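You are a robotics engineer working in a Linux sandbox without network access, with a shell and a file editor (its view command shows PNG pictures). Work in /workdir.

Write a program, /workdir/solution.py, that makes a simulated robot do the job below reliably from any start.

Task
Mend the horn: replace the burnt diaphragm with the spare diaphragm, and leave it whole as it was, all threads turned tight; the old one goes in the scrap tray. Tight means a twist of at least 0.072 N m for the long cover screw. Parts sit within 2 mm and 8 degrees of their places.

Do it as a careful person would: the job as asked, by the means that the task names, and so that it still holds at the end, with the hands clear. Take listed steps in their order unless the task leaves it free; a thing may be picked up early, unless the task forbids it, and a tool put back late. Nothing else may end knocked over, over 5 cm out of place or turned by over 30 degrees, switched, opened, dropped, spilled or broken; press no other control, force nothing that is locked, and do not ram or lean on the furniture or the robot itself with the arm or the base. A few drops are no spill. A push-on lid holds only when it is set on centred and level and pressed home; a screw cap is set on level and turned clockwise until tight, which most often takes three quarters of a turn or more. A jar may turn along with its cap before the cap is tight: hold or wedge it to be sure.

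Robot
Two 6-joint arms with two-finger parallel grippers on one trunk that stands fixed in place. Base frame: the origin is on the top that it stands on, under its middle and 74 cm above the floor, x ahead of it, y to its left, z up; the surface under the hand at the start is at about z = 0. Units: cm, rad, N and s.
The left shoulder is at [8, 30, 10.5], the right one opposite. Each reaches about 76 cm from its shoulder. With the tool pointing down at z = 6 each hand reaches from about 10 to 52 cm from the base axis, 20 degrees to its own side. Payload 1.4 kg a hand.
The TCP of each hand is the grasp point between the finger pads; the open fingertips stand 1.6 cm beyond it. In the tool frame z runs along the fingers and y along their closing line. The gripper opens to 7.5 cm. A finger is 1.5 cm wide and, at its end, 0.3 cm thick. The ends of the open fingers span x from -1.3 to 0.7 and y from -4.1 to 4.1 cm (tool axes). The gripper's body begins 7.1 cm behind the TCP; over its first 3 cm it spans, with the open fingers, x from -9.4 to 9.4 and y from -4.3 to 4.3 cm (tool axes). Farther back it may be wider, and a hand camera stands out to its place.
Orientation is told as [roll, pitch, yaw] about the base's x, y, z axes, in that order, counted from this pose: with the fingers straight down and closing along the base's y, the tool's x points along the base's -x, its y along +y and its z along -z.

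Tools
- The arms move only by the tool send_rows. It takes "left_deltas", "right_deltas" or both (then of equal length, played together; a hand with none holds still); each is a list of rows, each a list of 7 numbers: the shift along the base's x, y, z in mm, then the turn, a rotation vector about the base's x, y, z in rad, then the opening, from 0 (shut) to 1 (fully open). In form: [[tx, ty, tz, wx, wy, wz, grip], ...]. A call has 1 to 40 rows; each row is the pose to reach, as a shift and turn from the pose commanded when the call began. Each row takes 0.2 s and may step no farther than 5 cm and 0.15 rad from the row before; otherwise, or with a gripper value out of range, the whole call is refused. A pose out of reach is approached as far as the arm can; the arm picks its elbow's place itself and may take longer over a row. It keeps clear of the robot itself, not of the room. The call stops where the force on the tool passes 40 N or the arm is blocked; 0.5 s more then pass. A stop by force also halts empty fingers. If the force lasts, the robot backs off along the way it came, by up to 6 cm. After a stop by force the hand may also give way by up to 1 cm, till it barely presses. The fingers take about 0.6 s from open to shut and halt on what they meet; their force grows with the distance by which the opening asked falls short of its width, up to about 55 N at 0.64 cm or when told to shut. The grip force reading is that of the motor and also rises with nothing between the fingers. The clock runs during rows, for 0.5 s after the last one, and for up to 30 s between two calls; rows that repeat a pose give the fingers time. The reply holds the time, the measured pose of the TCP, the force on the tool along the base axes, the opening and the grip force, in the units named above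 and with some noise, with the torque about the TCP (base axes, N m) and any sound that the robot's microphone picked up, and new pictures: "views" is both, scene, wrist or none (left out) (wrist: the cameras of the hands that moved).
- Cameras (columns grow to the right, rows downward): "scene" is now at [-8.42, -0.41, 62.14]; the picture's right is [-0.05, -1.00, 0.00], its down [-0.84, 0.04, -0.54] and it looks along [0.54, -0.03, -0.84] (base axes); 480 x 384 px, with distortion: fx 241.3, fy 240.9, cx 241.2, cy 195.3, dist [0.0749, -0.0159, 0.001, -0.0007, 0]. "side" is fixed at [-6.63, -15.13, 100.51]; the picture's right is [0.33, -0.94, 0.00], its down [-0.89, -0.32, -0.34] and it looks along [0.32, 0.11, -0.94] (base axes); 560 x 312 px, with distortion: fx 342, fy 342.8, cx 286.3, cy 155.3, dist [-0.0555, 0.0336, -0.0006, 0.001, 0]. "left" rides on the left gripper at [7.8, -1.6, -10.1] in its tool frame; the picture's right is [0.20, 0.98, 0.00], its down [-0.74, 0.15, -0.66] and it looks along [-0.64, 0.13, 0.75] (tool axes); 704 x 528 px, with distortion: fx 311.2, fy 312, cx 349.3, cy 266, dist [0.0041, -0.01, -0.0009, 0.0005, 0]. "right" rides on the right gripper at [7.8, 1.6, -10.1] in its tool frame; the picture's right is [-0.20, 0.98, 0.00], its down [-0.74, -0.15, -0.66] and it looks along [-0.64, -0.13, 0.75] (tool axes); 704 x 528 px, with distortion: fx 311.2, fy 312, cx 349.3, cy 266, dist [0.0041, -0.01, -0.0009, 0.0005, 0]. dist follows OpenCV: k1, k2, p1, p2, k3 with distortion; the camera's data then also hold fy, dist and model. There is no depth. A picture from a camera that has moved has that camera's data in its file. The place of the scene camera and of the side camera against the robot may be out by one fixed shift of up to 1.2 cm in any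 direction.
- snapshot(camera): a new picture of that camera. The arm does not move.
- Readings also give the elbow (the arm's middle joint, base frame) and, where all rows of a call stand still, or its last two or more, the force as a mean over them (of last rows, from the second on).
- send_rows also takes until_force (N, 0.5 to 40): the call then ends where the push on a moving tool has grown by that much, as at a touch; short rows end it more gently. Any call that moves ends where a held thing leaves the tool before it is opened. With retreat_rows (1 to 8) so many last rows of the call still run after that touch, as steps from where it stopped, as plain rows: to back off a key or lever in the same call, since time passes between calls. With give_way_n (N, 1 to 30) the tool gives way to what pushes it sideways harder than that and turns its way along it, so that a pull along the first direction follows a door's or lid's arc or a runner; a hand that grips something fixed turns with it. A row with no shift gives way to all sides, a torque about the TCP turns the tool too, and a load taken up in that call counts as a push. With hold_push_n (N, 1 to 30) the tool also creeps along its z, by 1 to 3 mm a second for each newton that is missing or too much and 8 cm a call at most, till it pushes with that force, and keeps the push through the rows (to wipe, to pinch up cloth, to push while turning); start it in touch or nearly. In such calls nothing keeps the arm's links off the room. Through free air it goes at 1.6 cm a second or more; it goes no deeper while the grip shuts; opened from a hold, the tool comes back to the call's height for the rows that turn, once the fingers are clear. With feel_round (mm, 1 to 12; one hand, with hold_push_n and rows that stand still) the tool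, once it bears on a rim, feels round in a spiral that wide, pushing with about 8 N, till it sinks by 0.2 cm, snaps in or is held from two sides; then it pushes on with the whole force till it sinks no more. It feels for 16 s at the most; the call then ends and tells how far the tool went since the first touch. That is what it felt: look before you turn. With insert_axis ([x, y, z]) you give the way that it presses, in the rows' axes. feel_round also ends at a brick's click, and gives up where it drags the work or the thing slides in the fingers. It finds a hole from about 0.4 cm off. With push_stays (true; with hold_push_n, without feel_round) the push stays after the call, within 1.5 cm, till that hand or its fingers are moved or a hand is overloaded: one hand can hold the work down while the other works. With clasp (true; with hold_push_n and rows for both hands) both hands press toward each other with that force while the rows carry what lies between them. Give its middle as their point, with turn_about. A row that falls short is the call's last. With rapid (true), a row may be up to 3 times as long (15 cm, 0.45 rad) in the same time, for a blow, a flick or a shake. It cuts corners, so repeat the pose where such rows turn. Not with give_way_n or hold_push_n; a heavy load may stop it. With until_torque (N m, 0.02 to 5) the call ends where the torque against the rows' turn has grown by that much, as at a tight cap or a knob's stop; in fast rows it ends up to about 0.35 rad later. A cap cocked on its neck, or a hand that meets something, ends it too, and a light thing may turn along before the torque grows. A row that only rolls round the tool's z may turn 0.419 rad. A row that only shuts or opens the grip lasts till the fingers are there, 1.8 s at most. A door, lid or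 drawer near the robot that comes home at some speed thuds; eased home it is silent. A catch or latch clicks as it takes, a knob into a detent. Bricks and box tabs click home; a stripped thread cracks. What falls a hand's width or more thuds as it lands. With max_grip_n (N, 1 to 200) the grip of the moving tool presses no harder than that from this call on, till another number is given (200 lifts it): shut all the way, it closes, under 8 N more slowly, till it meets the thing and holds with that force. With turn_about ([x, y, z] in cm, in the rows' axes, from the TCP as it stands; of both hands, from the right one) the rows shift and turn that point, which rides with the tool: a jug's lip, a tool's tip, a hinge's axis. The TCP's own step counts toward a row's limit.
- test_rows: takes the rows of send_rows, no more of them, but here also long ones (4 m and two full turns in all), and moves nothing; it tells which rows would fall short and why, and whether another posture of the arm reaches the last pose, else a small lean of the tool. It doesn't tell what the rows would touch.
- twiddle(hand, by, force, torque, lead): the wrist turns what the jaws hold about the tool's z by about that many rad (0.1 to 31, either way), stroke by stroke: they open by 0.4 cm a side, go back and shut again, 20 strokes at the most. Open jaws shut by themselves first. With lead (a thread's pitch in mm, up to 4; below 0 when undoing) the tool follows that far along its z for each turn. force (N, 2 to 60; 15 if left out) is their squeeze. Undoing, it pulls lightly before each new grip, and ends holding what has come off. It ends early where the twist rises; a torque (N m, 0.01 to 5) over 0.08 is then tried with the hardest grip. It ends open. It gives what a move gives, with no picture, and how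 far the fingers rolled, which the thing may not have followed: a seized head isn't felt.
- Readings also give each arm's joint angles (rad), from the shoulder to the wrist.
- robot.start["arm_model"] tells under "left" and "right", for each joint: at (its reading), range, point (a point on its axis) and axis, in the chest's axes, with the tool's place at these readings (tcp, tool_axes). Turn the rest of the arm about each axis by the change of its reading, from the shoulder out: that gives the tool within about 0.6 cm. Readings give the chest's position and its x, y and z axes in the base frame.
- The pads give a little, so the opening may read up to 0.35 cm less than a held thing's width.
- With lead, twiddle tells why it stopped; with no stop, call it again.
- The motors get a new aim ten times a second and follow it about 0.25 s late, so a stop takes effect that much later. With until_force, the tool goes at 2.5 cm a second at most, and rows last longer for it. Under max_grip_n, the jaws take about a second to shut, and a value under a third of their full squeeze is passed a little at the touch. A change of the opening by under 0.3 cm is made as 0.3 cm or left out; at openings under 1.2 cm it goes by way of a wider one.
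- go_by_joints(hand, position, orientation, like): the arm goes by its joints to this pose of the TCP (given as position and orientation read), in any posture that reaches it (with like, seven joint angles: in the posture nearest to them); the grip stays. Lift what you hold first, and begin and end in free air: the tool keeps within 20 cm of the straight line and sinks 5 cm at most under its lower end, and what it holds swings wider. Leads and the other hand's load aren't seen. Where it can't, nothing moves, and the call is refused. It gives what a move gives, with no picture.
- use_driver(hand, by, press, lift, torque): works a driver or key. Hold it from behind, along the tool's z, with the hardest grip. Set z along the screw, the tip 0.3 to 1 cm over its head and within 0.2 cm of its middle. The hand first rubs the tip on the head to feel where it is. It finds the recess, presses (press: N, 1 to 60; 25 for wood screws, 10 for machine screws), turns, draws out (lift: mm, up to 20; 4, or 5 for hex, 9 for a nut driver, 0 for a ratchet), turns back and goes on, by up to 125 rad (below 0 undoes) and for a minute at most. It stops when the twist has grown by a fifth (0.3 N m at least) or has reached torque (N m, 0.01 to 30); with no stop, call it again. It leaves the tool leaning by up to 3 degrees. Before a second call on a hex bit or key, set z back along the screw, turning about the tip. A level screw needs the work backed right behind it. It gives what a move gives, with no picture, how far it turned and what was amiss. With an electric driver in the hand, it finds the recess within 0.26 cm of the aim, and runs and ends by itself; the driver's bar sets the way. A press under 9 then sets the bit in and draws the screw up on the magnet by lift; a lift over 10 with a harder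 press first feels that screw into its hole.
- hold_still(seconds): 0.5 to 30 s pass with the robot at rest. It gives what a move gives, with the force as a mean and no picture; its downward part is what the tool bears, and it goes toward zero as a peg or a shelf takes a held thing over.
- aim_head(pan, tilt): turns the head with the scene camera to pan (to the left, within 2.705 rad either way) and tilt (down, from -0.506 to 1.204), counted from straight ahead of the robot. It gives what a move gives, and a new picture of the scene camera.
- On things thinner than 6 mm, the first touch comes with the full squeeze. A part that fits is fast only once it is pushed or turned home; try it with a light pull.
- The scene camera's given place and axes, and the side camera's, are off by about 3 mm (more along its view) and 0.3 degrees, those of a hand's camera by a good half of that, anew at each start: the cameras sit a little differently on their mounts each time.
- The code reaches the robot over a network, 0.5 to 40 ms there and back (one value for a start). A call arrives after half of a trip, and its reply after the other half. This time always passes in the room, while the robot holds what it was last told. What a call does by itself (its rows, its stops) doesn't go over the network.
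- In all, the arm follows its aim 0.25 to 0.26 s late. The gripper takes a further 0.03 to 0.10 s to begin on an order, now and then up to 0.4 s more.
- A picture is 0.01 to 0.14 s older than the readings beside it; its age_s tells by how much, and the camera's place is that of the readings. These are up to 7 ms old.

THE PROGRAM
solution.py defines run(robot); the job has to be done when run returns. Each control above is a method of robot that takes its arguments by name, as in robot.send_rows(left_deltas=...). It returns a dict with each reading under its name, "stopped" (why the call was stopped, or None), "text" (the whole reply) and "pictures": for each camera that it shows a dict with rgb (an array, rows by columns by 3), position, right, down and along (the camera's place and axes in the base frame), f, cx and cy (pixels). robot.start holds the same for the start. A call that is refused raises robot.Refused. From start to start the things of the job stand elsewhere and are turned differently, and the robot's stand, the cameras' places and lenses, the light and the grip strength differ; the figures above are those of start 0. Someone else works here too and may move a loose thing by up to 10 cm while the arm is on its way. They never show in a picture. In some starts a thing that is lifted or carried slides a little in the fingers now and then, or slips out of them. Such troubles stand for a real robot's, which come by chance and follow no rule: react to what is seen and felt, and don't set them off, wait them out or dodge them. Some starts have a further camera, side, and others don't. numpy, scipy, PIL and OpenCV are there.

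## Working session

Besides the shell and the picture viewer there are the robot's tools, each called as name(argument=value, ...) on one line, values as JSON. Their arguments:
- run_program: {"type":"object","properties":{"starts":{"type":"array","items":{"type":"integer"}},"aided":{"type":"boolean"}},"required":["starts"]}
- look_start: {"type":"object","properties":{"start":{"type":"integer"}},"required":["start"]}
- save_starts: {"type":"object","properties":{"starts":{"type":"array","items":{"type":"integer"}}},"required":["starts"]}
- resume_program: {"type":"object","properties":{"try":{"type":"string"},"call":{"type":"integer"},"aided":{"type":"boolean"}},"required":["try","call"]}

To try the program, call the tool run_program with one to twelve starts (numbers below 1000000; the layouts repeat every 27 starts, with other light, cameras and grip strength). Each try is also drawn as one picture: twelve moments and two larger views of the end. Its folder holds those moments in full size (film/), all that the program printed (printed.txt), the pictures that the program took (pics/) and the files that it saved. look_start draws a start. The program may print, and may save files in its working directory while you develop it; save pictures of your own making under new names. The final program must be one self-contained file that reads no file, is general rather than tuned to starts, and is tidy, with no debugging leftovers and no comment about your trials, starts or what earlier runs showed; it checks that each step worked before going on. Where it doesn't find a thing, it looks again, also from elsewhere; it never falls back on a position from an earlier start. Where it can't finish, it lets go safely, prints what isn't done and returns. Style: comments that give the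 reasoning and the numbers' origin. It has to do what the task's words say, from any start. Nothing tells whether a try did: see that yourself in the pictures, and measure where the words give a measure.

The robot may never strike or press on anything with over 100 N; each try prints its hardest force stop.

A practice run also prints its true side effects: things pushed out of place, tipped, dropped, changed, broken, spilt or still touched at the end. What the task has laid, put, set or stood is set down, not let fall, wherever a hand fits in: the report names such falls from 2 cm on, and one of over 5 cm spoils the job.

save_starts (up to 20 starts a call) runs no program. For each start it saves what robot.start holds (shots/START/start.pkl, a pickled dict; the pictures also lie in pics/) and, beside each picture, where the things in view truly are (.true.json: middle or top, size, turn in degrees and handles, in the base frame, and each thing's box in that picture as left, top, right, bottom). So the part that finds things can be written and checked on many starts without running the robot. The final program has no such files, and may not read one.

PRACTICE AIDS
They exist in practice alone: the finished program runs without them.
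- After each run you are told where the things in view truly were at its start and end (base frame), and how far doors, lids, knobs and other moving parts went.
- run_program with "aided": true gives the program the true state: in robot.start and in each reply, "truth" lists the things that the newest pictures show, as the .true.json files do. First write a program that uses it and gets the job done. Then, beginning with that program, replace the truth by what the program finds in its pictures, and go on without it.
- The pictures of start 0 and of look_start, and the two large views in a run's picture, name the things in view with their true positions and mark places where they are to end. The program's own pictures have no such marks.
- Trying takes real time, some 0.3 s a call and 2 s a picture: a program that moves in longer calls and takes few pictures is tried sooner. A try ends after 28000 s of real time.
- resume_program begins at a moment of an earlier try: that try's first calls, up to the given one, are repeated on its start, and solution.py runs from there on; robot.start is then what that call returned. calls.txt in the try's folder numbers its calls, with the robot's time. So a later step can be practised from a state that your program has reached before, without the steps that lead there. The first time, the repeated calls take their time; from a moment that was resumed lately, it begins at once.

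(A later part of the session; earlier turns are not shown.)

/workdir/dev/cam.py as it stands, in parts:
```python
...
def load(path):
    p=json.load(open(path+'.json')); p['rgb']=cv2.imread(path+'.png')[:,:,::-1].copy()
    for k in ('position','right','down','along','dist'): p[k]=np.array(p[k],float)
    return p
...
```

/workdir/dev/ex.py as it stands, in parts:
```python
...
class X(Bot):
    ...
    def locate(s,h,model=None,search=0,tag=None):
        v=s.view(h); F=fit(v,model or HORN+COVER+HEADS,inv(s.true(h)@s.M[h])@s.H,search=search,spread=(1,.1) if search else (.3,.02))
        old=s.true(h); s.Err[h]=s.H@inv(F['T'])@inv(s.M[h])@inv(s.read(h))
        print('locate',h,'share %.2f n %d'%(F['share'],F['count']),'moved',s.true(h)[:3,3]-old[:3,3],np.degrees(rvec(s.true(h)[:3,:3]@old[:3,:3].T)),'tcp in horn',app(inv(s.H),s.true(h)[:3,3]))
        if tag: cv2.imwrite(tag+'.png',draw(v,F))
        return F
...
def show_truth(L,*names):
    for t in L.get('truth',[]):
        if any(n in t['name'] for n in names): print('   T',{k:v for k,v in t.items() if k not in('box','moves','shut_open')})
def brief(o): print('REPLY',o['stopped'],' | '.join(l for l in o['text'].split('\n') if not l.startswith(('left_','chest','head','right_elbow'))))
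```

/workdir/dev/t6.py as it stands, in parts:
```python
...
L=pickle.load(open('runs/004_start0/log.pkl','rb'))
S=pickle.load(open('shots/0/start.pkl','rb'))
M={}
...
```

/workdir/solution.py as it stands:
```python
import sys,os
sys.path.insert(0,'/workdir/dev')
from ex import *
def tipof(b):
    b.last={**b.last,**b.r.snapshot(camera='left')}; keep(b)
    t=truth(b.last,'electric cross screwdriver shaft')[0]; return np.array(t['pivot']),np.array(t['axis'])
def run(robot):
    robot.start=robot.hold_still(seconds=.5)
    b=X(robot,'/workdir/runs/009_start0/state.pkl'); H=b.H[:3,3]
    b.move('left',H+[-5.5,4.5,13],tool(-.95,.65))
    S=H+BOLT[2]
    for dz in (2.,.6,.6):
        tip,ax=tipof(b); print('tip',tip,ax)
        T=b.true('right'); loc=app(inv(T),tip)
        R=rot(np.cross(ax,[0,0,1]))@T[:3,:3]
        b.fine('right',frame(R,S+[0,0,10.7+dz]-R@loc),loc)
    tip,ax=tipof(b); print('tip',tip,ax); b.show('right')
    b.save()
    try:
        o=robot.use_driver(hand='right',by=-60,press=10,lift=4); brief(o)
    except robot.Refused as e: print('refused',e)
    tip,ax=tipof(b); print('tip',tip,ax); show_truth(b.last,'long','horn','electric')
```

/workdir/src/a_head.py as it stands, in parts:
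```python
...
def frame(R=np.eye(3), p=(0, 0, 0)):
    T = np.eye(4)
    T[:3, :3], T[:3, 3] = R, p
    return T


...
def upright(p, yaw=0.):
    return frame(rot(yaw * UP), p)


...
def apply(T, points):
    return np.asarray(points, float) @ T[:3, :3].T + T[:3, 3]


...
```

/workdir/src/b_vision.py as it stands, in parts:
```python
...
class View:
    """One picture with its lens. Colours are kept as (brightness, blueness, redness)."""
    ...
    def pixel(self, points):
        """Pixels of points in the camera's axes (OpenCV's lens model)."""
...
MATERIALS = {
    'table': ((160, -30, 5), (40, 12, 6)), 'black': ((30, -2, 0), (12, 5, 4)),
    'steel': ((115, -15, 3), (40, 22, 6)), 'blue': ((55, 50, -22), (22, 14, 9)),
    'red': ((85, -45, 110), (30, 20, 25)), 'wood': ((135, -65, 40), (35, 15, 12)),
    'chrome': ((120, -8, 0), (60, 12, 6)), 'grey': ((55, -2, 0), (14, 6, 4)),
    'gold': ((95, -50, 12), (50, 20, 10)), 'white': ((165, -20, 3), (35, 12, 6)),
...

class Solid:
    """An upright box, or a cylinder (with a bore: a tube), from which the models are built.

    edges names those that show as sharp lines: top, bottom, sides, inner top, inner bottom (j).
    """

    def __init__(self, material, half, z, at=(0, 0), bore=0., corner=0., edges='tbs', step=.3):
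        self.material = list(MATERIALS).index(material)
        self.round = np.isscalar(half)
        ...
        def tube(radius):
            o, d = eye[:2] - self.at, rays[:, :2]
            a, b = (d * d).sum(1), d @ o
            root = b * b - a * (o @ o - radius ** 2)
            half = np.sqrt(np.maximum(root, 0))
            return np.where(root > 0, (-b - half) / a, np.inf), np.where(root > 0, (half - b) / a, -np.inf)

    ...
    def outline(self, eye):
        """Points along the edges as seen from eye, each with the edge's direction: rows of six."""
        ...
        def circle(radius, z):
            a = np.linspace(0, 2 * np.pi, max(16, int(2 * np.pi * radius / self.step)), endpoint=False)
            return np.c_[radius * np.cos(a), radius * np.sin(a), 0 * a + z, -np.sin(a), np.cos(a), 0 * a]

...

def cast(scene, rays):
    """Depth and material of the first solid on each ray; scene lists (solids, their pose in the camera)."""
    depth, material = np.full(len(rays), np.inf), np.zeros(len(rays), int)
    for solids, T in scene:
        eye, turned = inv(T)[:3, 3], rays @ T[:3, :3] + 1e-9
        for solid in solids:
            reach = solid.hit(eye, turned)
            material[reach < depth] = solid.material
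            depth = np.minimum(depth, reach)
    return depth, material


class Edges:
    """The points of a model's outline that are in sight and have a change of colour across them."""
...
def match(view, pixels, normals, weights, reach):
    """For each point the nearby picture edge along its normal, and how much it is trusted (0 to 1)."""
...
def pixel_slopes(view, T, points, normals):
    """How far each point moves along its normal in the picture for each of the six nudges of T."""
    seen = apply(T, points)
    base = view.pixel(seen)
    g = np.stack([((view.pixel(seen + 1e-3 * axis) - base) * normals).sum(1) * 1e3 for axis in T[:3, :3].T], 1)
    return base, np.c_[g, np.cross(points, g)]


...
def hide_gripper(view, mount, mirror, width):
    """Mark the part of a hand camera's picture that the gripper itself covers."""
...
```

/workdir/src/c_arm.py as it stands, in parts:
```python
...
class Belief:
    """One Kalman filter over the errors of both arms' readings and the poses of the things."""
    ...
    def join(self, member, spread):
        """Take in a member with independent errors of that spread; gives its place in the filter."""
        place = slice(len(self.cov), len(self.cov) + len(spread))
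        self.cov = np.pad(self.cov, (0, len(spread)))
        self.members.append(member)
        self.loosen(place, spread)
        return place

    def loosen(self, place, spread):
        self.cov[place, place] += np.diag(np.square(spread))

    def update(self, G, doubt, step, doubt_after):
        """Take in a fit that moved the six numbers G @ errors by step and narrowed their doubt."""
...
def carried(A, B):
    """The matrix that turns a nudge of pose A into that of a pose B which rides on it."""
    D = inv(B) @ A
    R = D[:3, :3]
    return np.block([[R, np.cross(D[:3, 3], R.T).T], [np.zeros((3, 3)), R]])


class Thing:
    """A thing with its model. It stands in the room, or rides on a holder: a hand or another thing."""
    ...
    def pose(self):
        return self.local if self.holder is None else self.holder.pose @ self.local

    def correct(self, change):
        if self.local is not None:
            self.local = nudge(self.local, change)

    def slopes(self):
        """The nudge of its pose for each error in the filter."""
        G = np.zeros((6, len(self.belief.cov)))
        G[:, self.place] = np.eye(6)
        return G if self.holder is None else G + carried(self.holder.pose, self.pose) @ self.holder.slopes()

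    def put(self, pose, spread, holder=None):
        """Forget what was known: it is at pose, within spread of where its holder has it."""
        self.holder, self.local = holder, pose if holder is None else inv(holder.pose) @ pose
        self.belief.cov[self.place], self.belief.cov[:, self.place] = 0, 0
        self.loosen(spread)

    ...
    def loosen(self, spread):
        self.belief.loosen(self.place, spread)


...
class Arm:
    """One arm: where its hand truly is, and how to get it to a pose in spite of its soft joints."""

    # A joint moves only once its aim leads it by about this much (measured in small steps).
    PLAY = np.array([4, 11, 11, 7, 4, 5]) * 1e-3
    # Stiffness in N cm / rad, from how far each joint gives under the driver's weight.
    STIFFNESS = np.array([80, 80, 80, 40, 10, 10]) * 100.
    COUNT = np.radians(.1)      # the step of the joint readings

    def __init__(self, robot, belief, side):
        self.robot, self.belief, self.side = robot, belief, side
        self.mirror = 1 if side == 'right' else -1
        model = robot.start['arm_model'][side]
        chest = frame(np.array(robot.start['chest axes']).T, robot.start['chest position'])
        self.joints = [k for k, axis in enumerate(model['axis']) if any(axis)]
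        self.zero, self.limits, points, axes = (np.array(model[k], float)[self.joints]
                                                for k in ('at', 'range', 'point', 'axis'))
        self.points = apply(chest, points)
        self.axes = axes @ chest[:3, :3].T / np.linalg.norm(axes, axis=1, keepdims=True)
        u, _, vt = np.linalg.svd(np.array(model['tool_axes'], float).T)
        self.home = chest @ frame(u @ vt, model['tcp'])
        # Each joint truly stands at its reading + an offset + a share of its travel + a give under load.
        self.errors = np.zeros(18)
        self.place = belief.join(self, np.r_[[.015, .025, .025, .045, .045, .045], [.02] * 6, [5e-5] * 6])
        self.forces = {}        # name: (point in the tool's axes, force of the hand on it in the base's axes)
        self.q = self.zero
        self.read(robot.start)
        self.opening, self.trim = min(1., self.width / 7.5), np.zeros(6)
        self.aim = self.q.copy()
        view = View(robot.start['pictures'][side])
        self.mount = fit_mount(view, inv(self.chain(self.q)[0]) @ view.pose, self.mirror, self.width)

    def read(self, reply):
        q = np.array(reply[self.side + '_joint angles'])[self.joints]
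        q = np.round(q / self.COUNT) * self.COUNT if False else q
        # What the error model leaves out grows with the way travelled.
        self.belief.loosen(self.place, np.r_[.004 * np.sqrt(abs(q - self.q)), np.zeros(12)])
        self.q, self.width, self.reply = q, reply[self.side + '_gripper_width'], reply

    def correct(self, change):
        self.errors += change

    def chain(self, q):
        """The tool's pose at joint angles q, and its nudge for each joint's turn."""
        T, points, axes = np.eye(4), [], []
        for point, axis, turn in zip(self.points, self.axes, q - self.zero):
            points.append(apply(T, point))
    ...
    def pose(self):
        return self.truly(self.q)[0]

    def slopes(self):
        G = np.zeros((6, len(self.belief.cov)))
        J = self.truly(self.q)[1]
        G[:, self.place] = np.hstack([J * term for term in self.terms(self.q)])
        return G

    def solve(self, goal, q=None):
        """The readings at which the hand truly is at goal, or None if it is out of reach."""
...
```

```bash
cd /workdir && python3 - <<'E'
import re
s=open('src/c_arm.py').read()
old=s[s.index("    def read(self, reply):"):s.index("    def correct(self, change):\n        self.errors")]
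new='''    def read(self, reply):
        # The joints read in steps of 0.1 degree; the pose, read to 0.1 mm and 1 mrad, refines them.
        q = np.array(reply[self.side + '_joint angles'])[self.joints]
        roll, pitch, yaw = reply[self.side + '_orientation']
        turn = rot(yaw * UP) @ rot([0, pitch, 0]) @ rot([roll, 0, 0]) @ np.diag([-1., 1., -1.])
        T, J = self.chain(q)
        weight = np.r_[[.006] * 3, [.0004] * 3] ** -2
        miss = gap(T, frame(turn, reply[self.side + '_position']))
        q = q + np.linalg.solve(J.T * weight @ J + np.eye(6) / .0006 ** 2, J.T * weight @ miss)
        # What the error model leaves out grows with the way travelled.
        self.belief.loosen(self.place, np.r_[.004 * np.sqrt(abs(q - self.q)), np.zeros(12)])
        self.q, self.width, self.reply = q, reply[self.side + '_gripper_width'], reply

'''
s=s.replace(old,new).replace("    COUNT = np.radians(.1)      # the step of the joint readings\n","    COUNT = .0015       # a turn below this can't be told from none\n")
open('src/c_arm.py','w').write(s)
E
cat > src/d_models.py <<'E'


# ---------------------------------------------------------------- models
# Sizes were measured from pictures taken all round each thing.

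# The horn: origin on the table under its axis, x toward the far screw, red dot toward -y.
PLATE = 7.8
BOLTS = [4.1 * np.array([np.cos(a), np.sin(a)]) for a in np.radians([0, 120, -120])]
HORN = [Solid('black', (6, 8), (0, .4), corner=1, edges='tb', step=.5),
        Solid('black', 4.8, (0, 1.6), edges=''), Solid('black', 3., (0, 4.8), edges=''),
        Solid('steel', 5.02, (4.8, 5.4)), Solid('black', 5.2, (5.4, 7)), Solid('steel', 5., (7, PLATE)),
        Solid('red', .4, (PLATE, PLATE + .01), (0, -4.4), edges='t', step=.15)]

# The cover: origin in the middle of its lower rim.
COVER = [Solid('blue', 3.93, (0, 2.38)), Solid('blue', 1.95, (2.2, 3.9)),
         *[Solid('blue', .68, (0, 2.5), at) for at in BOLTS],
         *[Solid('chrome', .42, (2.5, 2.82), at, edges='') for at in BOLTS]]

# The driver: origin at its tip, z up the shaft, the bar's green end toward +y.
def driver_model(p):
    return [Solid('green', (2.1, 2.1), (p['body0'], 22), corner=p['corner']),
            Solid('black', (p['padx'], p['pady']), (p['pad0'], p['pad1']), step=.2),
            Solid('black', p['nose'], (p['nose0'], p['body0']), edges='s', step=.15),
            Solid('black', p['chuck'], (8.6, p['nose0']), edges=''),
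            Solid('green', (.4, 1.5), (9.8, 10.6), (0, 1.5), edges=''),
            Solid('red', (.4, 1.5), (9.8, 10.6), (0, -1.5), edges=''),
            Solid('chrome', .28, (0, 8.6), edges='')]
DRIVER_P = dict(body0=11., corner=.4, padx=2.12, pady=1.3, pad0=12., pad1=19.5, nose=1.35, nose0=9.6, chuck=1.)
DRIVER = driver_model(DRIVER_P)
# The tool block: origin on the table under its middle, x along it.
BLOCK = [Solid('wood', (9.5, 3.5), (0, 7), step=.5)]
E
cat > dev/build.py <<'E'
import glob,sys
def text(parts='abcdefgh'):
    return ''.join(open(f).read() for f in sorted(glob.glob('/workdir/src/[%s]_*.py'%parts)))
if __name__=='__main__':
    open('/workdir/solution.py','w').write(text())
E
cat > dev/lib.py <<'E'
import sys,glob,pickle,time,os,json
sys.path.insert(0,'/workdir/dev')
for _f in sorted(glob.glob('/workdir/src/[a-h]_*.py')): exec(compile(open(_f).read(),_f,'exec'))
np.set_printoptions(suppress=True,precision=2,linewidth=190)
def draw(v,Fs,sc=2,pad=25,flip=True):
    im=cv2.resize(np.clip(v.rgb[:,:,::-1]*np.where(v.hidden,.7,1.25)[...,None],0,255).astype(np.uint8),None,fx=sc,fy=sc,interpolation=cv2.INTER_CUBIC)
    al=[]
    for F in (Fs if isinstance(Fs,list) else [Fs]):
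        if not hasattr(F,'points'): continue
        uv=v.pixel(apply(F.pose,F.points)); al.append(uv)
        for p,g in zip(uv,F.good): cv2.circle(im,tuple(np.round(((p+.5)*sc-.5)*16).astype(int)),14,(0,255,0) if g else (0,0,255),-1,cv2.LINE_AA,4)
    if al:
        uv=np.vstack(al); lo=np.maximum((uv.min(0)-pad)*sc,0).astype(int); hi=((uv.max(0)+pad)*sc).astype(int)
        if (hi>lo+4).all() and lo[0]<im.shape[1] and lo[1]<im.shape[0]: im=im[lo[1]:hi[1],lo[0]:hi[0]]
    return np.ascontiguousarray(im[::-1,::-1] if flip else im)
def sheet(ims,path,cols=4,size=480,labels=None):
    rows=(len(ims)+cols-1)//cols; M=np.zeros((rows*size,cols*size,3),np.uint8)
    for k,i in enumerate(ims):
        s=size/max(i.shape[:2]); i=cv2.resize(i,None,fx=s,fy=s,interpolation=cv2.INTER_AREA if s<1 else cv2.INTER_CUBIC)[:size,:size].copy()
        if labels: cv2.putText(i,str(labels[k]),(3,14),0,.5,(0,255,255),1)
        M[k//cols*size:k//cols*size+i.shape[0],k%cols*size:k%cols*size+i.shape[1]]=i
    cv2.imwrite(path,M)
def cov(t,r): return np.diag(np.r_[[t]*3,[r]*3]**2)
def calib(V,Ts,fn,p0,sig,rounds=5,others=None,doubts=None):
    """bundle adjust model parameters; Ts = first guesses of the model in each camera"""
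    from scipy.spatial import cKDTree
    names=list(p0); p=dict(p0); G=list(Ts); others=others or [()]*len(V); doubts=doubts or [cov(.5,.05)]*len(V)
    for it in range(rounds):
        F=[Fit(v,fn(p),g,d,o,start=None if it==0 else T) for v,T,g,o,d in zip(V,Ts,G,others,doubts)]; Ts=[f.pose for f in F]
        s=np.array([sig.get(n,sig['*']) for n in names]); H=np.diag(1/s**2); b=np.array([p0[n]-p[n] for n in names])/s**2
        for v,T,g,o,d in zip(V,Ts,G,others,doubts):
            E=Edges(v,fn(p),T,o)
            if len(E.points)<12: continue
            reach=[7,5,4,3,2.5,2.5,2.5,2.5][min(it,7)]
            aims,tr=match(v,E.pixels,E.normals,E.weights,reach); px,J=pixel_slopes(v,T,E.points,E.normals); r=((aims-px)*E.normals).sum(1)
            w=tr/(1+(3*r/reach)**2)**2/.5**2; A=[]
            base=np.vstack([x.outline(inv(T)[:3,3]) for x in fn(p)])
            for n in names:
                q=dict(p); q[n]+=.01; rows=np.vstack([x.outline(inv(T)[:3,3]) for x in fn(q)])
                if len(rows)!=len(base): q[n]-=.02; rows=np.vstack([x.outline(inv(T)[:3,3]) for x in fn(q)])
                i=cKDTree(base[:,:3]).query(E.points)[1] if len(rows)==len(base) else cKDTree(rows[:,:3]).query(E.points)[1]
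                dd=rows[i,:3]-E.points; dd-=rows[i,3:]*(dd*rows[i,3:]).sum(1)[:,None]
                A.append((J[:,:3]*dd).sum(1)/(q[n]-p[n]))
            A=np.array(A).T; K=np.linalg.inv(d); Hp=np.linalg.inv(J.T*w@J+K); B=A.T*w@J
            H+=A.T*w@A-B@Hp@B.T; b+=A.T@(w*r)-B@Hp@(J.T@(w*r)+K@gap(T,g))
        for n,x in zip(names,np.linalg.solve(H,b)): p[n]+=x
        print(it,{n:round(float(p[n]),2) for n in names},[round(float(f.share),2) for f in F])
    print('sd',dict(zip(names,np.sqrt(np.diag(np.linalg.inv(H))).round(3).tolist())))
    return p,[Fit(v,fn(p),g,d,o,start=T) for v,T,g,o,d in zip(V,Ts,G,others,doubts)]
class Fake:
    def __init__(s,start): s.start=start
def truth(L,name): return [t for t in L.get('truth',[]) if t['name'].startswith(name)]
def show_truth(L,*names):
    for t in L.get('truth',[]):
        if any(n in t['name'] for n in names): print('   T',{k:v for k,v in t.items() if k not in('box','moves','shut_open','size')})
def brief(o,side='right'): print('REPLY',' | '.join(l for l in o['text'].split('\n') if not l.startswith(('left_' if side=='right' else 'right_','chest','head',side+'_elbow',side+' joints'))))
E
cat > dev/t9.py <<'E'
from lib import *
S=pickle.load(open('shots/0/start.pkl','rb')); B=Belief(); A={s:Arm(Fake(S),B,s) for s in ('left','right')}
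print(A['right'].mount,A['left'].mount)
L=pickle.load(open('runs/009_start0/log.pkl','rb'))
horn=Thing(B,'horn',HORN); horn.put(upright([37.8,-10,0]),[.1,.1,.02,.003,.003,.02])
cover=Thing(B,'cover',COVER); cover.put(upright([37.8,-10,PLATE]),[.03,.03,.02,.003,.003,.01],horn)
blk=Thing(B,'block',BLOCK); blk.put(upright([47.6,-44.2,0],np.radians(-13)),[.5,.5,.02,.003,.003,.05])
drv=Thing(B,'drv',DRIVER); drv.put(upright([43.4,-43.2,.6],np.radians(-13)),[.1,.1,.05,.02,.02,.05],blk)
def observe(a,v,t,others):
    cam=inv(a.pose@a.mount); G=t.slopes()-carried(a.pose,t.pose)@a.slopes(); D=G@B.cov@G.T+cov(.02,.002)
    guess=cam@t.pose; t0=time.time(); F=Fit(v,t.solids,guess,D,[(o.solids,cam@o.pose) for o in others])
    print(t.name,'share %.2f n %d'%(F.share,F.count),'step',gap(guess,F.pose)*[10,10,10,57,57,57],'sd',np.sqrt(np.diag(D))*[10,10,10,57,57,57],'%.2fs'%(time.time()-t0))
    if F.share>.5: B.update(G,D,gap(guess,F.pose),F.doubt)
    return F
ims=[];V=[];Ts=[];O=[]
for k,l in enumerate(L[:7]):
    a=A['right']; a.read(l); v=View(l['pictures']['right']); hide_gripper(v,a.mount,1,a.width)
    if k==0: F=[observe(a,v,horn,[cover]),observe(a,v,cover,[horn])]
    else:
        F=[observe(a,v,blk,[drv]),observe(a,v,drv,[blk])]; V.append(v); cam=inv(a.pose@a.mount); Ts.append(cam@drv.pose); O.append([(BLOCK,cam@blk.pose)])
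    ims.append(draw(v,F))
p,F=calib(V,Ts,driver_model,DRIVER_P,{'*':.3,'padx':.03},others=O,doubts=[cov(.1,.01)]*len(V),rounds=6)
ims+=[draw(v,f) for v,f in zip(V,F)]
sheet(ims,'v/a.png',cols=5,size=400)
E
python3 dev/t9.py
```

```text
[[-0.2  -0.74 -0.64  7.75]
 [ 0.98 -0.15 -0.13  1.47]
 [ 0.   -0.66  0.75 -9.97]
 [ 0.    0.    0.    1.  ]] [[ 0.21 -0.74 -0.64  7.68]
 [ 0.98  0.15  0.14 -1.39]
 [-0.   -0.65  0.76 -9.79]
 [ 0.    0.    0.    1.  ]]
horn share 0.99 n 164 step [ 7.45  9.48  7.16  1.87 -1.92 -1.1 ] sd [20.99 16.78 16.1   2.69  3.33  2.97] 0.09s
cover share 0.55 n 29 step [-0.31  0.17  0.11 -0.03 -0.06  0.17] sd [0.53 0.49 0.5  0.26 0.27 0.62] 0.02s
block share 0.54 n 65 step [-0.95 -4.96  2.8   0.1  -0.6  -1.03] sd [5.64 7.53 4.61 1.1  0.97 3.02] 0.04s
drv share 0.60 n 92 step [ 0.31  0.18  0.04  0.03  0.99 -0.08] sd [1.24 1.22 0.74 1.21 1.16 2.87] 0.04s
block share 0.59 n 75 step [-0.66 -1.89 -1.28  0.35 -0.07 -0.27] sd [1.59 1.74 2.33 0.36 0.46 0.36] 0.03s
drv share 0.58 n 90 step [ 0.12 -0.21 -0.98  0.06 -0.39  0.45] sd [0.93 0.93 0.47 0.62 0.69 0.8 ] 0.02s
block share 0.90 n 80 step [-1.57 -0.15  1.14 -0.01  0.04 -0.47] sd [3.81 4.65 4.83 0.73 0.78 0.91] 0.04s
drv share 0.62 n 79 step [ 0.38 -0.35 -0.07 -0.29 -0.04  0.13] sd [1.09 0.9  0.57 0.53 0.47 0.49] 0.03s
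block share 0.84 n 92 step [ 0.2   0.62 -0.28 -0.2   0.04 -0.11] sd [0.94 0.67 1.34 0.29 0.31 0.22] 0.02s
drv share 0.57 n 66 step [ 0.06  0.08  0.01 -0.29  0.05  0.02] sd [0.83 0.62 0.46 0.26 0.36 0.44] 0.02s
block share 0.94 n 72 step [ 1.25  1.13  1.59  0.04 -0.13 -0.13] sd [0.94 0.58 0.93 0.23 0.26 0.17] 0.01s
drv share 0.61 n 78 step [-0.03  0.32 -0.   -0.04  0.04 -0.01] sd [0.8  0.53 0.45 0.2  0.32 0.44] 0.02s
block share 0.95 n 42 step [ 0.77 -1.29  0.98 -0.04 -0.2  -0.08] sd [1.19 0.69 1.23 0.22 0.29 0.16] 0.02s
drv share 0.56 n 66 step [-0.46 -0.2   0.03 -0.02 -0.1  -0.01] sd [0.94 0.49 0.41 0.18 0.3  0.43] 0.02s
0 {'body0': 11.4, 'corner': 0.4, 'padx': 2.12, 'pady': 1.3, 'pad0': 12.53, 'pad1': 19.09, 'nose': 1.44, 'nose0': 9.6, 'chuck': 1.0} [0.6, 0.59, 0.62, 0.57, 0.61, 0.56]
1 {'body0': 11.46, 'corner': 0.4, 'padx': 2.14, 'pady': 1.3, 'pad0': 12.65, 'pad1': 19.09, 'nose': 1.43, 'nose0': 9.6, 'chuck': 1.0} [0.94, 0.89, 0.85, 0.83, 0.84, 0.81]
2 {'body0': 11.46, 'corner': 0.4, 'padx': 2.14, 'pady': 1.3, 'pad0': 12.66, 'pad1': 19.09, 'nose': 1.43, 'nose0': 9.6, 'chuck': 1.0} [0.94, 0.87, 0.97, 0.88, 0.97, 0.83]
3 {'body0': 11.44, 'corner': 0.44, 'padx': 2.13, 'pady': 1.3, 'pad0': 12.65, 'pad1': 19.08, 'nose': 1.43, 'nose0': 9.6, 'chuck': 1.0} [0.93, 0.87, 0.98, 0.94, 0.94, 0.93]
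4 {'body0': 11.45, 'corner': 0.4, 'padx': 2.12, 'pady': 1.3, 'pad0': 12.66, 'pad1': 19.09, 'nose': 1.43, 'nose0': 9.6, 'chuck': 1.0} [0.93, 0.9, 0.97, 0.95, 0.94, 0.85]
5 {'body0': 11.45, 'corner': 0.4, 'padx': 2.11, 'pady': 1.3, 'pad0': 12.66, 'pad1': 19.09, 'nose': 1.43, 'nose0': 9.6, 'chuck': 1.0} [0.93, 0.9, 0.97, 0.95, 0.94, 0.85]
sd {'body0': 0.032, 'corner': 0.3, 'padx': 0.017, 'pady': 0.004, 'pad0': 0.029, 'pad1': 0.013, 'nose': 0.013, 'nose0': 0.3, 'chuck': 0.3}
```

View /workdir/v/a.png

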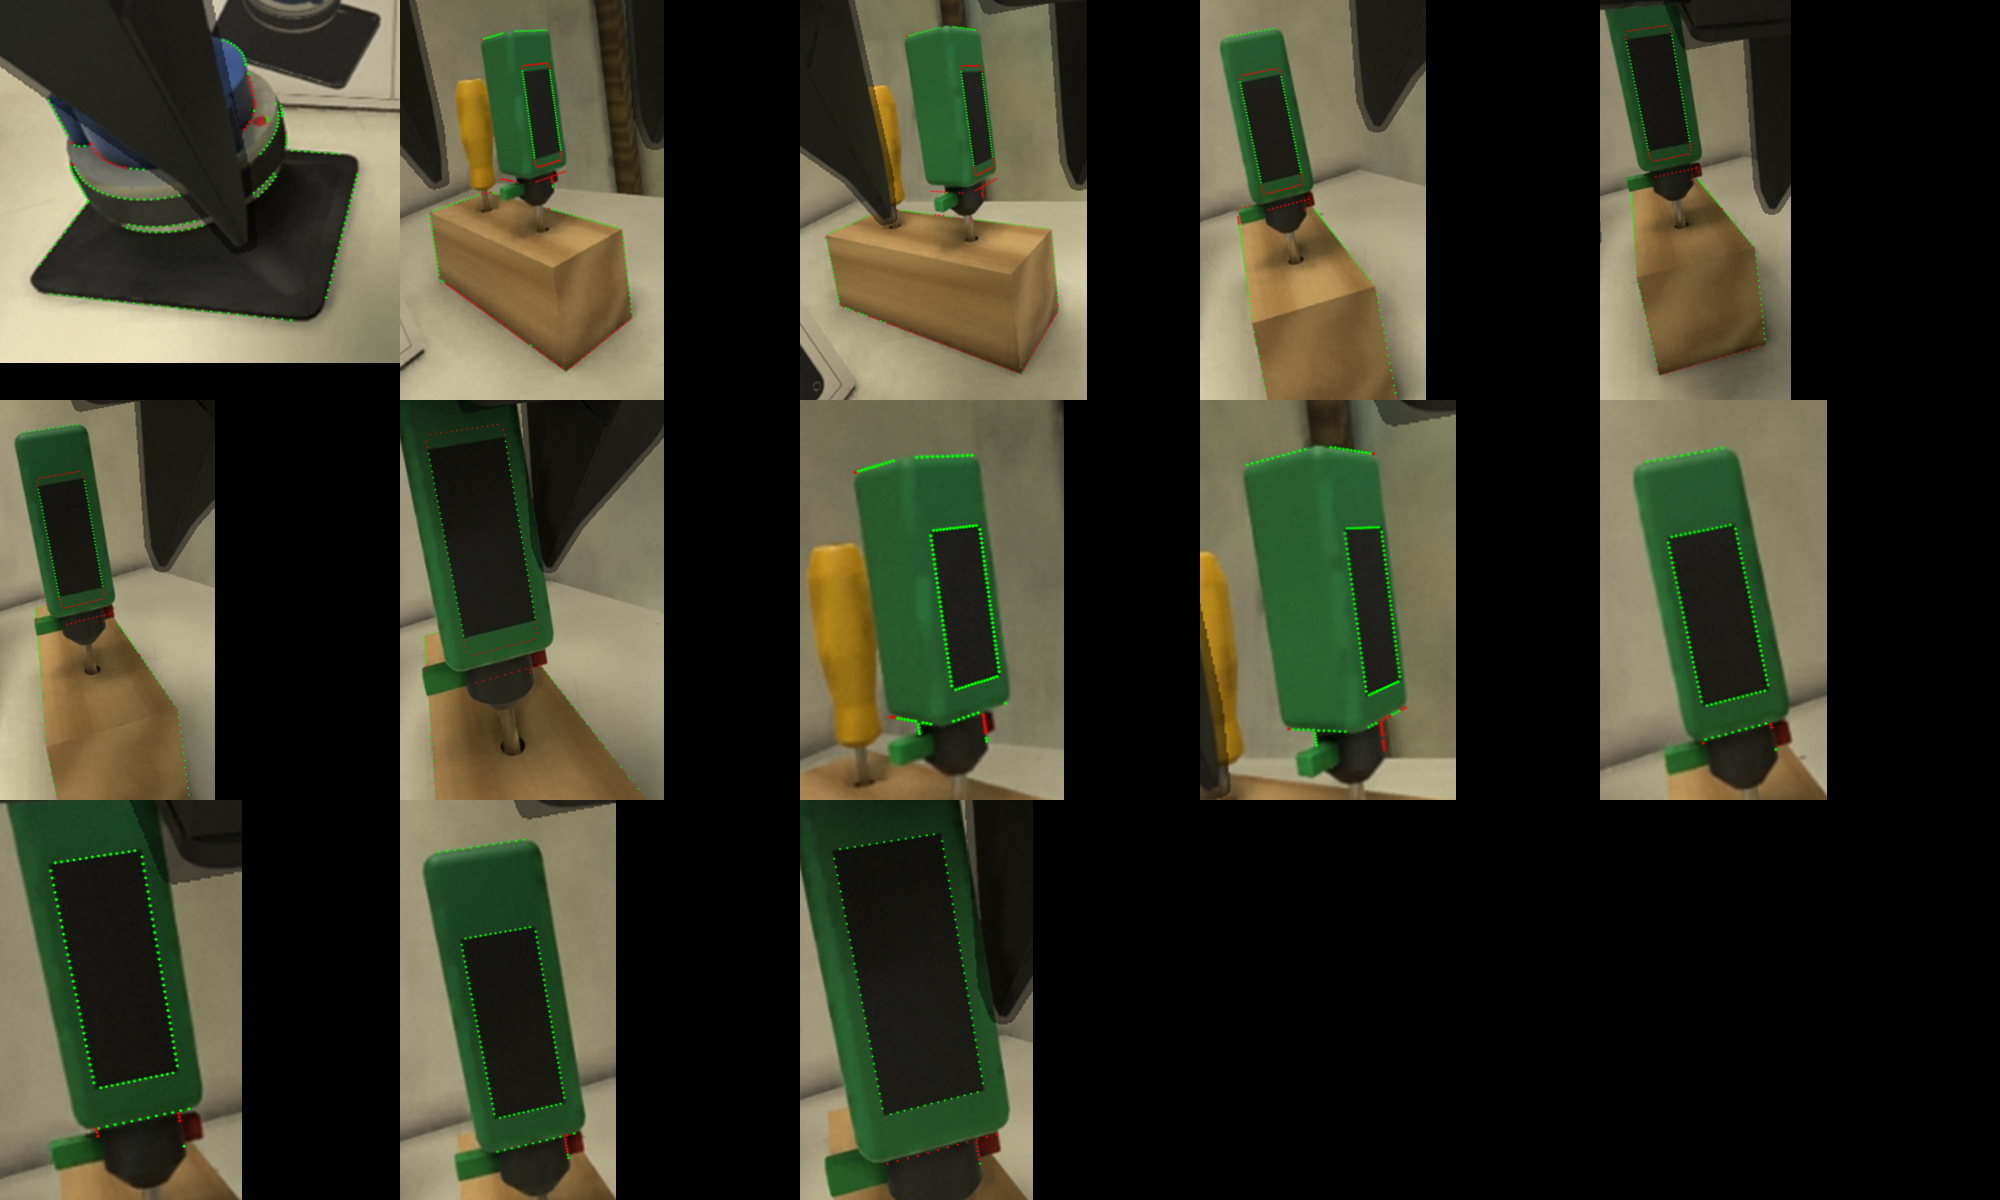

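```bash
cd /workdir && python3 - <<'E'
s=open('src/b_vision.py').read()
old=s[s.index("class Solid:"):s.index("def cast(scene, rays):")]
new='''def line_points(a, b, step):
    """Points along a line, each with the line's direction: rows of six."""
    length = np.linalg.norm(b - a)
    shares = np.linspace(0, 1, int(length / step) + 3)[1:-1, None]
    return np.c_[a + shares * (b - a), 0 * shares + (b - a) / length]


def grazing(eye, centre, radius):
    """The two directions from a circle's centre to where lines from eye touch it."""
    away = eye - centre
    swing = np.arccos(min(1, radius / np.linalg.norm(away)))
    return [np.array([np.cos(a), np.sin(a)]) for a in np.arctan2(away[1], away[0]) + np.array([swing, -swing])]


def slab(eye, rays, low, high):
    a, b = (low - eye) / rays, (high - eye) / rays
    return np.minimum(a, b), np.maximum(a, b)


class Box:
    """A box between x, y and z limits whose edges are rounded by fillet.

    Outline points lie step apart and keep trim away from the corners; with step 0 it only hides things.
    """

    def __init__(self, material, x, y, z, fillet=0., trim=0., step=.3):
        self.material = list(MATERIALS).index(material)
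        limits = np.array([(-e, e) if np.isscalar(e) else e for e in (x, y, z)], float)
        self.middle, self.core = limits.mean(1), np.ptp(limits, axis=1) / 2 - fillet
        self.fillet, self.trim, self.step = fillet, trim, step
        self.faces = np.eye(3)
        if fillet:
            slants = [[np.cos(a), np.sin(a), 0] for a in np.pi / 8 * np.array([1, 2, 3, 5, 6, 7])]
            self.faces = np.vstack([self.faces] + [np.roll(slants, k, axis=1) for k in range(3)])

    def hit(self, eye, rays):
        """How far along each ray it is met; inf where it is missed."""
        half = abs(self.faces) @ self.core + self.fillet
        enter, leave = slab(self.faces @ (eye - self.middle), rays @ self.faces.T, -half, half)
        enter, leave = enter.max(1), leave.min(1)
        return np.where((enter < leave) & (enter > 0), enter, np.inf)

    def outline(self, eye):
        parts = [np.zeros((0, 6))]
        for k, signs in itertools.product(range(3 if self.step else 0), itertools.product((1, -1), repeat=2)):
            others = [(k + 1) % 3, (k + 2) % 3]
            corner = self.core[others] * signs
            outs = grazing((eye - self.middle)[others], corner, self.fillet) if self.fillet else [np.zeros(2)]
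            for out in outs:
                if (out * signs >= 0).all() and self.core[k] > self.trim:
                    a, b = [np.roll([end * (self.core[k] - self.trim), *(corner + self.fillet * out)], k)
                            for end in (-1, 1)]
                    parts.append(line_points(self.middle + a, self.middle + b, self.step))
        return np.vstack(parts)

    def distance(self, points):
        beyond = abs(points - self.middle) - self.core
        return np.linalg.norm(np.maximum(beyond, 0), axis=1) + np.minimum(beyond.max(1), 0) - self.fillet


class Drum:
    """An upright cylinder, or with a bore a tube.

    edges names those that show as sharp lines: top, bottom, sides, inner top (i), inner bottom (j).
    """

    def __init__(self, material, radius, z, at=(0, 0), bore=0., edges='tbs', step=.3):
        self.material = list(MATERIALS).index(material)
        self.radius, self.z, self.at = radius, z, np.array(at, float)
        self.bore, self.edges, self.step = bore, edges, step

    def hit(self, eye, rays):
        def within(radius):
            o, d = eye[:2] - self.at, rays[:, :2]
            a, b = (d * d).sum(1), d @ o
            root = b * b - a * (o @ o - radius ** 2)
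            half = np.sqrt(np.maximum(root, 0))
            return np.where(root > 0, (-b - half) / a, np.inf), np.where(root > 0, (half - b) / a, -np.inf)

        (a, b), (c, d) = slab(eye[2], rays[:, 2], *self.z), within(self.radius)
        enter, leave = np.maximum(a, c), np.minimum(b, d)
        if self.bore:
            a, b = within(self.bore)
            enter = np.where((enter > a) & (enter < b), b, enter)
        return np.where((enter < leave) & (enter > 0), enter, np.inf)

    def outline(self, eye):
        parts, (low, high) = [np.zeros((0, 6))], self.z
        for name, radius, z in (('t', self.radius, high), ('b', self.radius, low),
                                ('i', self.bore, high), ('j', self.bore, low)):
            if name in self.edges:
                a = np.linspace(0, 2 * np.pi, max(16, int(2 * np.pi * radius / self.step)), endpoint=False)
                c, s = np.cos(a), np.sin(a)
                parts.append(np.c_[self.at + radius * np.c_[c, s], 0 * a + z, -s, c, 0 * a])
        for out in grazing(eye[:2], self.at, self.radius) if 's' in self.edges else []:
            foot = self.at + self.radius * out
            parts.append(line_points(np.r_[foot, low], np.r_[foot, high], self.step))
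        return np.vstack(parts)

    def distance(self, points):
        beyond = np.c_[np.linalg.norm(points[:, :2] - self.at, axis=1) - self.radius,
                       np.maximum(self.z[0] - points[:, 2], points[:, 2] - self.z[1])]
        return np.linalg.norm(np.maximum(beyond, 0), axis=1) + np.minimum(beyond.max(1), 0)


'''
s=s.replace(old,new); open('src/b_vision.py','w').write(s)
E
cat > src/d_models.py <<'E'


# ---------------------------------------------------------------- models
# Sizes were measured from pictures taken all round each thing.

# The horn: origin on the table under its axis, x toward the far screw, red dot toward -y.
PLATE = 7.8
BOLTS = [4.1 * np.array([np.cos(a), np.sin(a)]) for a in np.radians([0, 120, -120])]
HORN = [Box('black', 6, 8, (0, .4), trim=1, step=.5),
        Drum('black', 4.8, (0, 1.6), edges=''), Drum('black', 3., (0, 4.8), edges=''),
        Drum('steel', 5.02, (4.8, 5.4)), Drum('black', 5.2, (5.4, 7)), Drum('steel', 5., (7, PLATE)),
        Drum('red', .4, (PLATE, PLATE + .01), (0, -4.4), edges='t', step=.15)]

# The cover: origin in the middle of its lower rim.
COVER = [Drum('blue', 3.93, (0, 2.38)), Drum('blue', 1.95, (2.2, 3.9)),
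         *[Drum('blue', .68, (0, 2.5), at) for at in BOLTS],
         *[Drum('chrome', .42, (2.5, 2.82), at, edges='') for at in BOLTS]]

# The driver: origin at its tip, z up the shaft, the bar's green end toward +y.
def driver_model(p):
    return [Box('green', p['half'], p['half'], (p['body0'], p['top']), fillet=p['corner']),
            Box('black', p['padx'], p['pady'], (p['pad0'], p['pad1']), step=.2),
            Drum('black', p['nose'], (p['nose0'], p['body0']), edges='s', step=.15),
            Drum('black', p['chuck'], (8.6, p['nose0']), edges=''),
            Box('green', .4, (0, 3), (10., 10.8), step=0), Box('red', .4, (-3, 0), (10., 10.8), step=0),
            Drum('chrome', .28, (0, 8.6), edges='')]
DRIVER_P = dict(half=2.1, top=22., body0=11.4, corner=.4, padx=2.12, pady=1.3, pad0=12.66, pad1=19.09, nose=1.43, nose0=9.6, chuck=1.)
DRIVER = driver_model(DRIVER_P)
# The tool block: origin on the table under its middle, x along it.
def block_model(p):
    return [Box('wood', p['x'], p['y'], (p['z0'], p['z1']), fillet=p['r'], step=.5)]
BLOCK_P = dict(x=9.5, y=3.5, z0=0., z1=7., r=.1)
BLOCK = block_model(BLOCK_P)
E
python3 - <<'E'
s=open('/workdir/dev/t9.py').read()
s=s.replace("p,F=calib(V,Ts,driver_model,DRIVER_P,{'*':.3,'padx':.03}","""p,F=calib(V,[o[0][1] for o in O],block_model,BLOCK_P,{'*':.2,'x':.01,'z1':.01},others=[[(DRIVER,T)] for T in Ts],doubts=[cov(.3,.01)]*len(V),rounds=5)
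ims+=[draw(v,f) for v,f in zip(V,F)][:2]
p,F=calib(V,Ts,driver_model,DRIVER_P,{'*':.3,'half':.02,'top':.02}""")
open('/workdir/dev/t9.py','w').write(s)
E
python3 dev/t9.py
```

```text
[[-0.2  -0.74 -0.64  7.75]
 [ 0.98 -0.15 -0.13  1.47]
 [ 0.   -0.66  0.75 -9.97]
 [ 0.    0.    0.    1.  ]] [[ 0.21 -0.74 -0.64  7.68]
 [ 0.98  0.15  0.14 -1.39]
 [-0.   -0.65  0.76 -9.79]
 [ 0.    0.    0.    1.  ]]
horn share 0.99 n 164 step [ 7.45  9.48  7.16  1.87 -1.92 -1.1 ] sd [20.99 16.78 16.1   2.69  3.33  2.97] 0.07s
cover share 0.55 n 29 step [-0.31  0.17  0.11 -0.03 -0.06  0.17] sd [0.53 0.49 0.5  0.26 0.27 0.62] 0.01s
block share 0.55 n 63 step [-2.56 -3.95  3.67 -0.09 -0.53 -1.11] sd [5.64 7.53 4.61 1.1  0.97 3.02] 0.03s
drv share 0.80 n 176 step [ 0.95 -0.27 -0.62 -0.4   0.5   1.39] sd [1.25 1.23 0.75 1.22 1.16 2.87] 0.05s
block share 0.60 n 72 step [-0.28 -1.76 -0.92  0.34 -0.09 -0.4 ] sd [1.59 1.74 2.32 0.37 0.46 0.37] 0.03s
drv share 0.80 n 177 step [ 0.29 -0.45 -0.98  0.16 -0.17 -0.25] sd [0.85 0.85 0.44 0.36 0.37 0.5 ] 0.02s
block share 0.96 n 77 step [-0.03 -1.89  2.88 -0.16 -0.2  -0.47] sd [3.76 4.56 4.78 0.72 0.77 0.88] 0.03s
drv share 0.88 n 145 step [ 0.81 -0.28 -0.22 -0.09  0.11  0.22] sd [1.02 0.81 0.55 0.39 0.35 0.37] 0.02s
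block share 0.82 n 90 step [-0.21  0.48 -0.16 -0.16  0.05 -0.14] sd [0.89 0.67 1.33 0.28 0.3  0.21] 0.02s
drv share 0.86 n 120 step [ 0.24  0.3  -0.43 -0.12  0.23  0.02] sd [0.71 0.56 0.44 0.24 0.3  0.34] 0.02s
block share 0.96 n 70 step [ 1.1   1.12  1.67  0.02 -0.15 -0.11] sd [0.91 0.56 0.9  0.23 0.26 0.17] 0.01s
drv share 0.82 n 134 step [ 0.16  0.27  0.02 -0.08  0.12  0.06] sd [0.69 0.48 0.4  0.19 0.27 0.32] 0.03s
block share 0.98 n 41 step [ 0.56 -1.23  1.03 -0.04 -0.14 -0.06] sd [1.15 0.67 1.23 0.21 0.29 0.16] 0.02s
drv share 0.77 n 99 step [-0.62 -0.04 -0.32  0.07 -0.1  -0.19] sd [0.88 0.45 0.41 0.17 0.26 0.31] 0.03s
0 {'x': 9.5, 'y': 3.51, 'z0': 0.02, 'z1': 7.0, 'r': 0.04} [0.57, 0.59, 0.98, 0.83, 0.97, 0.95]
1 {'x': 9.5, 'y': 3.5, 'z0': 0.02, 'z1': 7.0, 'r': 0.04} [0.56, 0.6, 0.96, 0.82, 0.97, 0.98]
2 {'x': 9.5, 'y': 3.5, 'z0': 0.02, 'z1': 7.0, 'r': 0.04} [0.56, 0.6, 0.96, 0.83, 0.97, 0.98]
3 {'x': 9.5, 'y': 3.5, 'z0': 0.02, 'z1': 7.0, 'r': 0.05} [0.56, 0.6, 0.96, 0.83, 0.97, 0.98]
4 {'x': 9.5, 'y': 3.5, 'z0': 0.02, 'z1': 7.0, 'r': 0.05} [0.57, 0.6, 0.96, 0.83, 0.99, 0.98]
sd {'x': 0.01, 'y': 0.02, 'z0': 0.055, 'z1': 0.01, 'r': 0.097}
0 {'half': 2.07, 'top': 22.01, 'body0': 11.25, 'corner': 0.54, 'padx': 2.05, 'pady': 1.3, 'pad0': 12.62, 'pad1': 19.03, 'nose': 1.43, 'nose0': 9.6, 'chuck': 1.0} [0.8, 0.8, 0.87, 0.85, 0.8, 0.72]
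1 {'half': 2.07, 'top': 22.01, 'body0': 11.25, 'corner': 0.54, 'padx': 2.12, 'pady': 1.3, 'pad0': 12.66, 'pad1': 19.09, 'nose': 1.44, 'nose0': 9.6, 'chuck': 1.0} [0.93, 0.9, 0.87, 0.78, 0.88, 0.83]
2 {'half': 2.07, 'top': 22.01, 'body0': 11.24, 'corner': 0.57, 'padx': 2.06, 'pady': 1.3, 'pad0': 12.62, 'pad1': 19.02, 'nose': 1.44, 'nose0': 9.6, 'chuck': 1.0} [0.96, 0.9, 0.94, 0.98, 0.88, 0.84]
3 {'half': 2.07, 'top': 22.01, 'body0': 11.25, 'corner': 0.55, 'padx': 2.12, 'pady': 1.3, 'pad0': 12.66, 'pad1': 19.09, 'nose': 1.44, 'nose0': 9.6, 'chuck': 1.0} [0.92, 0.9, 0.88, 0.82, 0.89, 0.85]
4 {'half': 2.07, 'top': 22.01, 'body0': 11.24, 'corner': 0.57, 'padx': 2.06, 'pady': 1.3, 'pad0': 12.62, 'pad1': 19.02, 'nose': 1.44, 'nose0': 9.6, 'chuck': 1.0} [0.96, 0.9, 0.95, 0.99, 0.88, 0.85]
5 {'half': 2.07, 'top': 22.01, 'body0': 11.25, 'corner': 0.55, 'padx': 2.12, 'pady': 1.3, 'pad0': 12.66, 'pad1': 19.09, 'nose': 1.44, 'nose0': 9.6, 'chuck': 1.0} [0.92, 0.9, 0.88, 0.82, 0.89, 0.85]
sd {'half': 0.012, 'top': 0.018, 'body0': 0.034, 'corner': 0.045, 'padx': 0.3, 'pady': 0.3, 'pad0': 0.3, 'pad1': 0.3, 'nose': 0.013, 'nose0': 0.3, 'chuck': 0.3}
```

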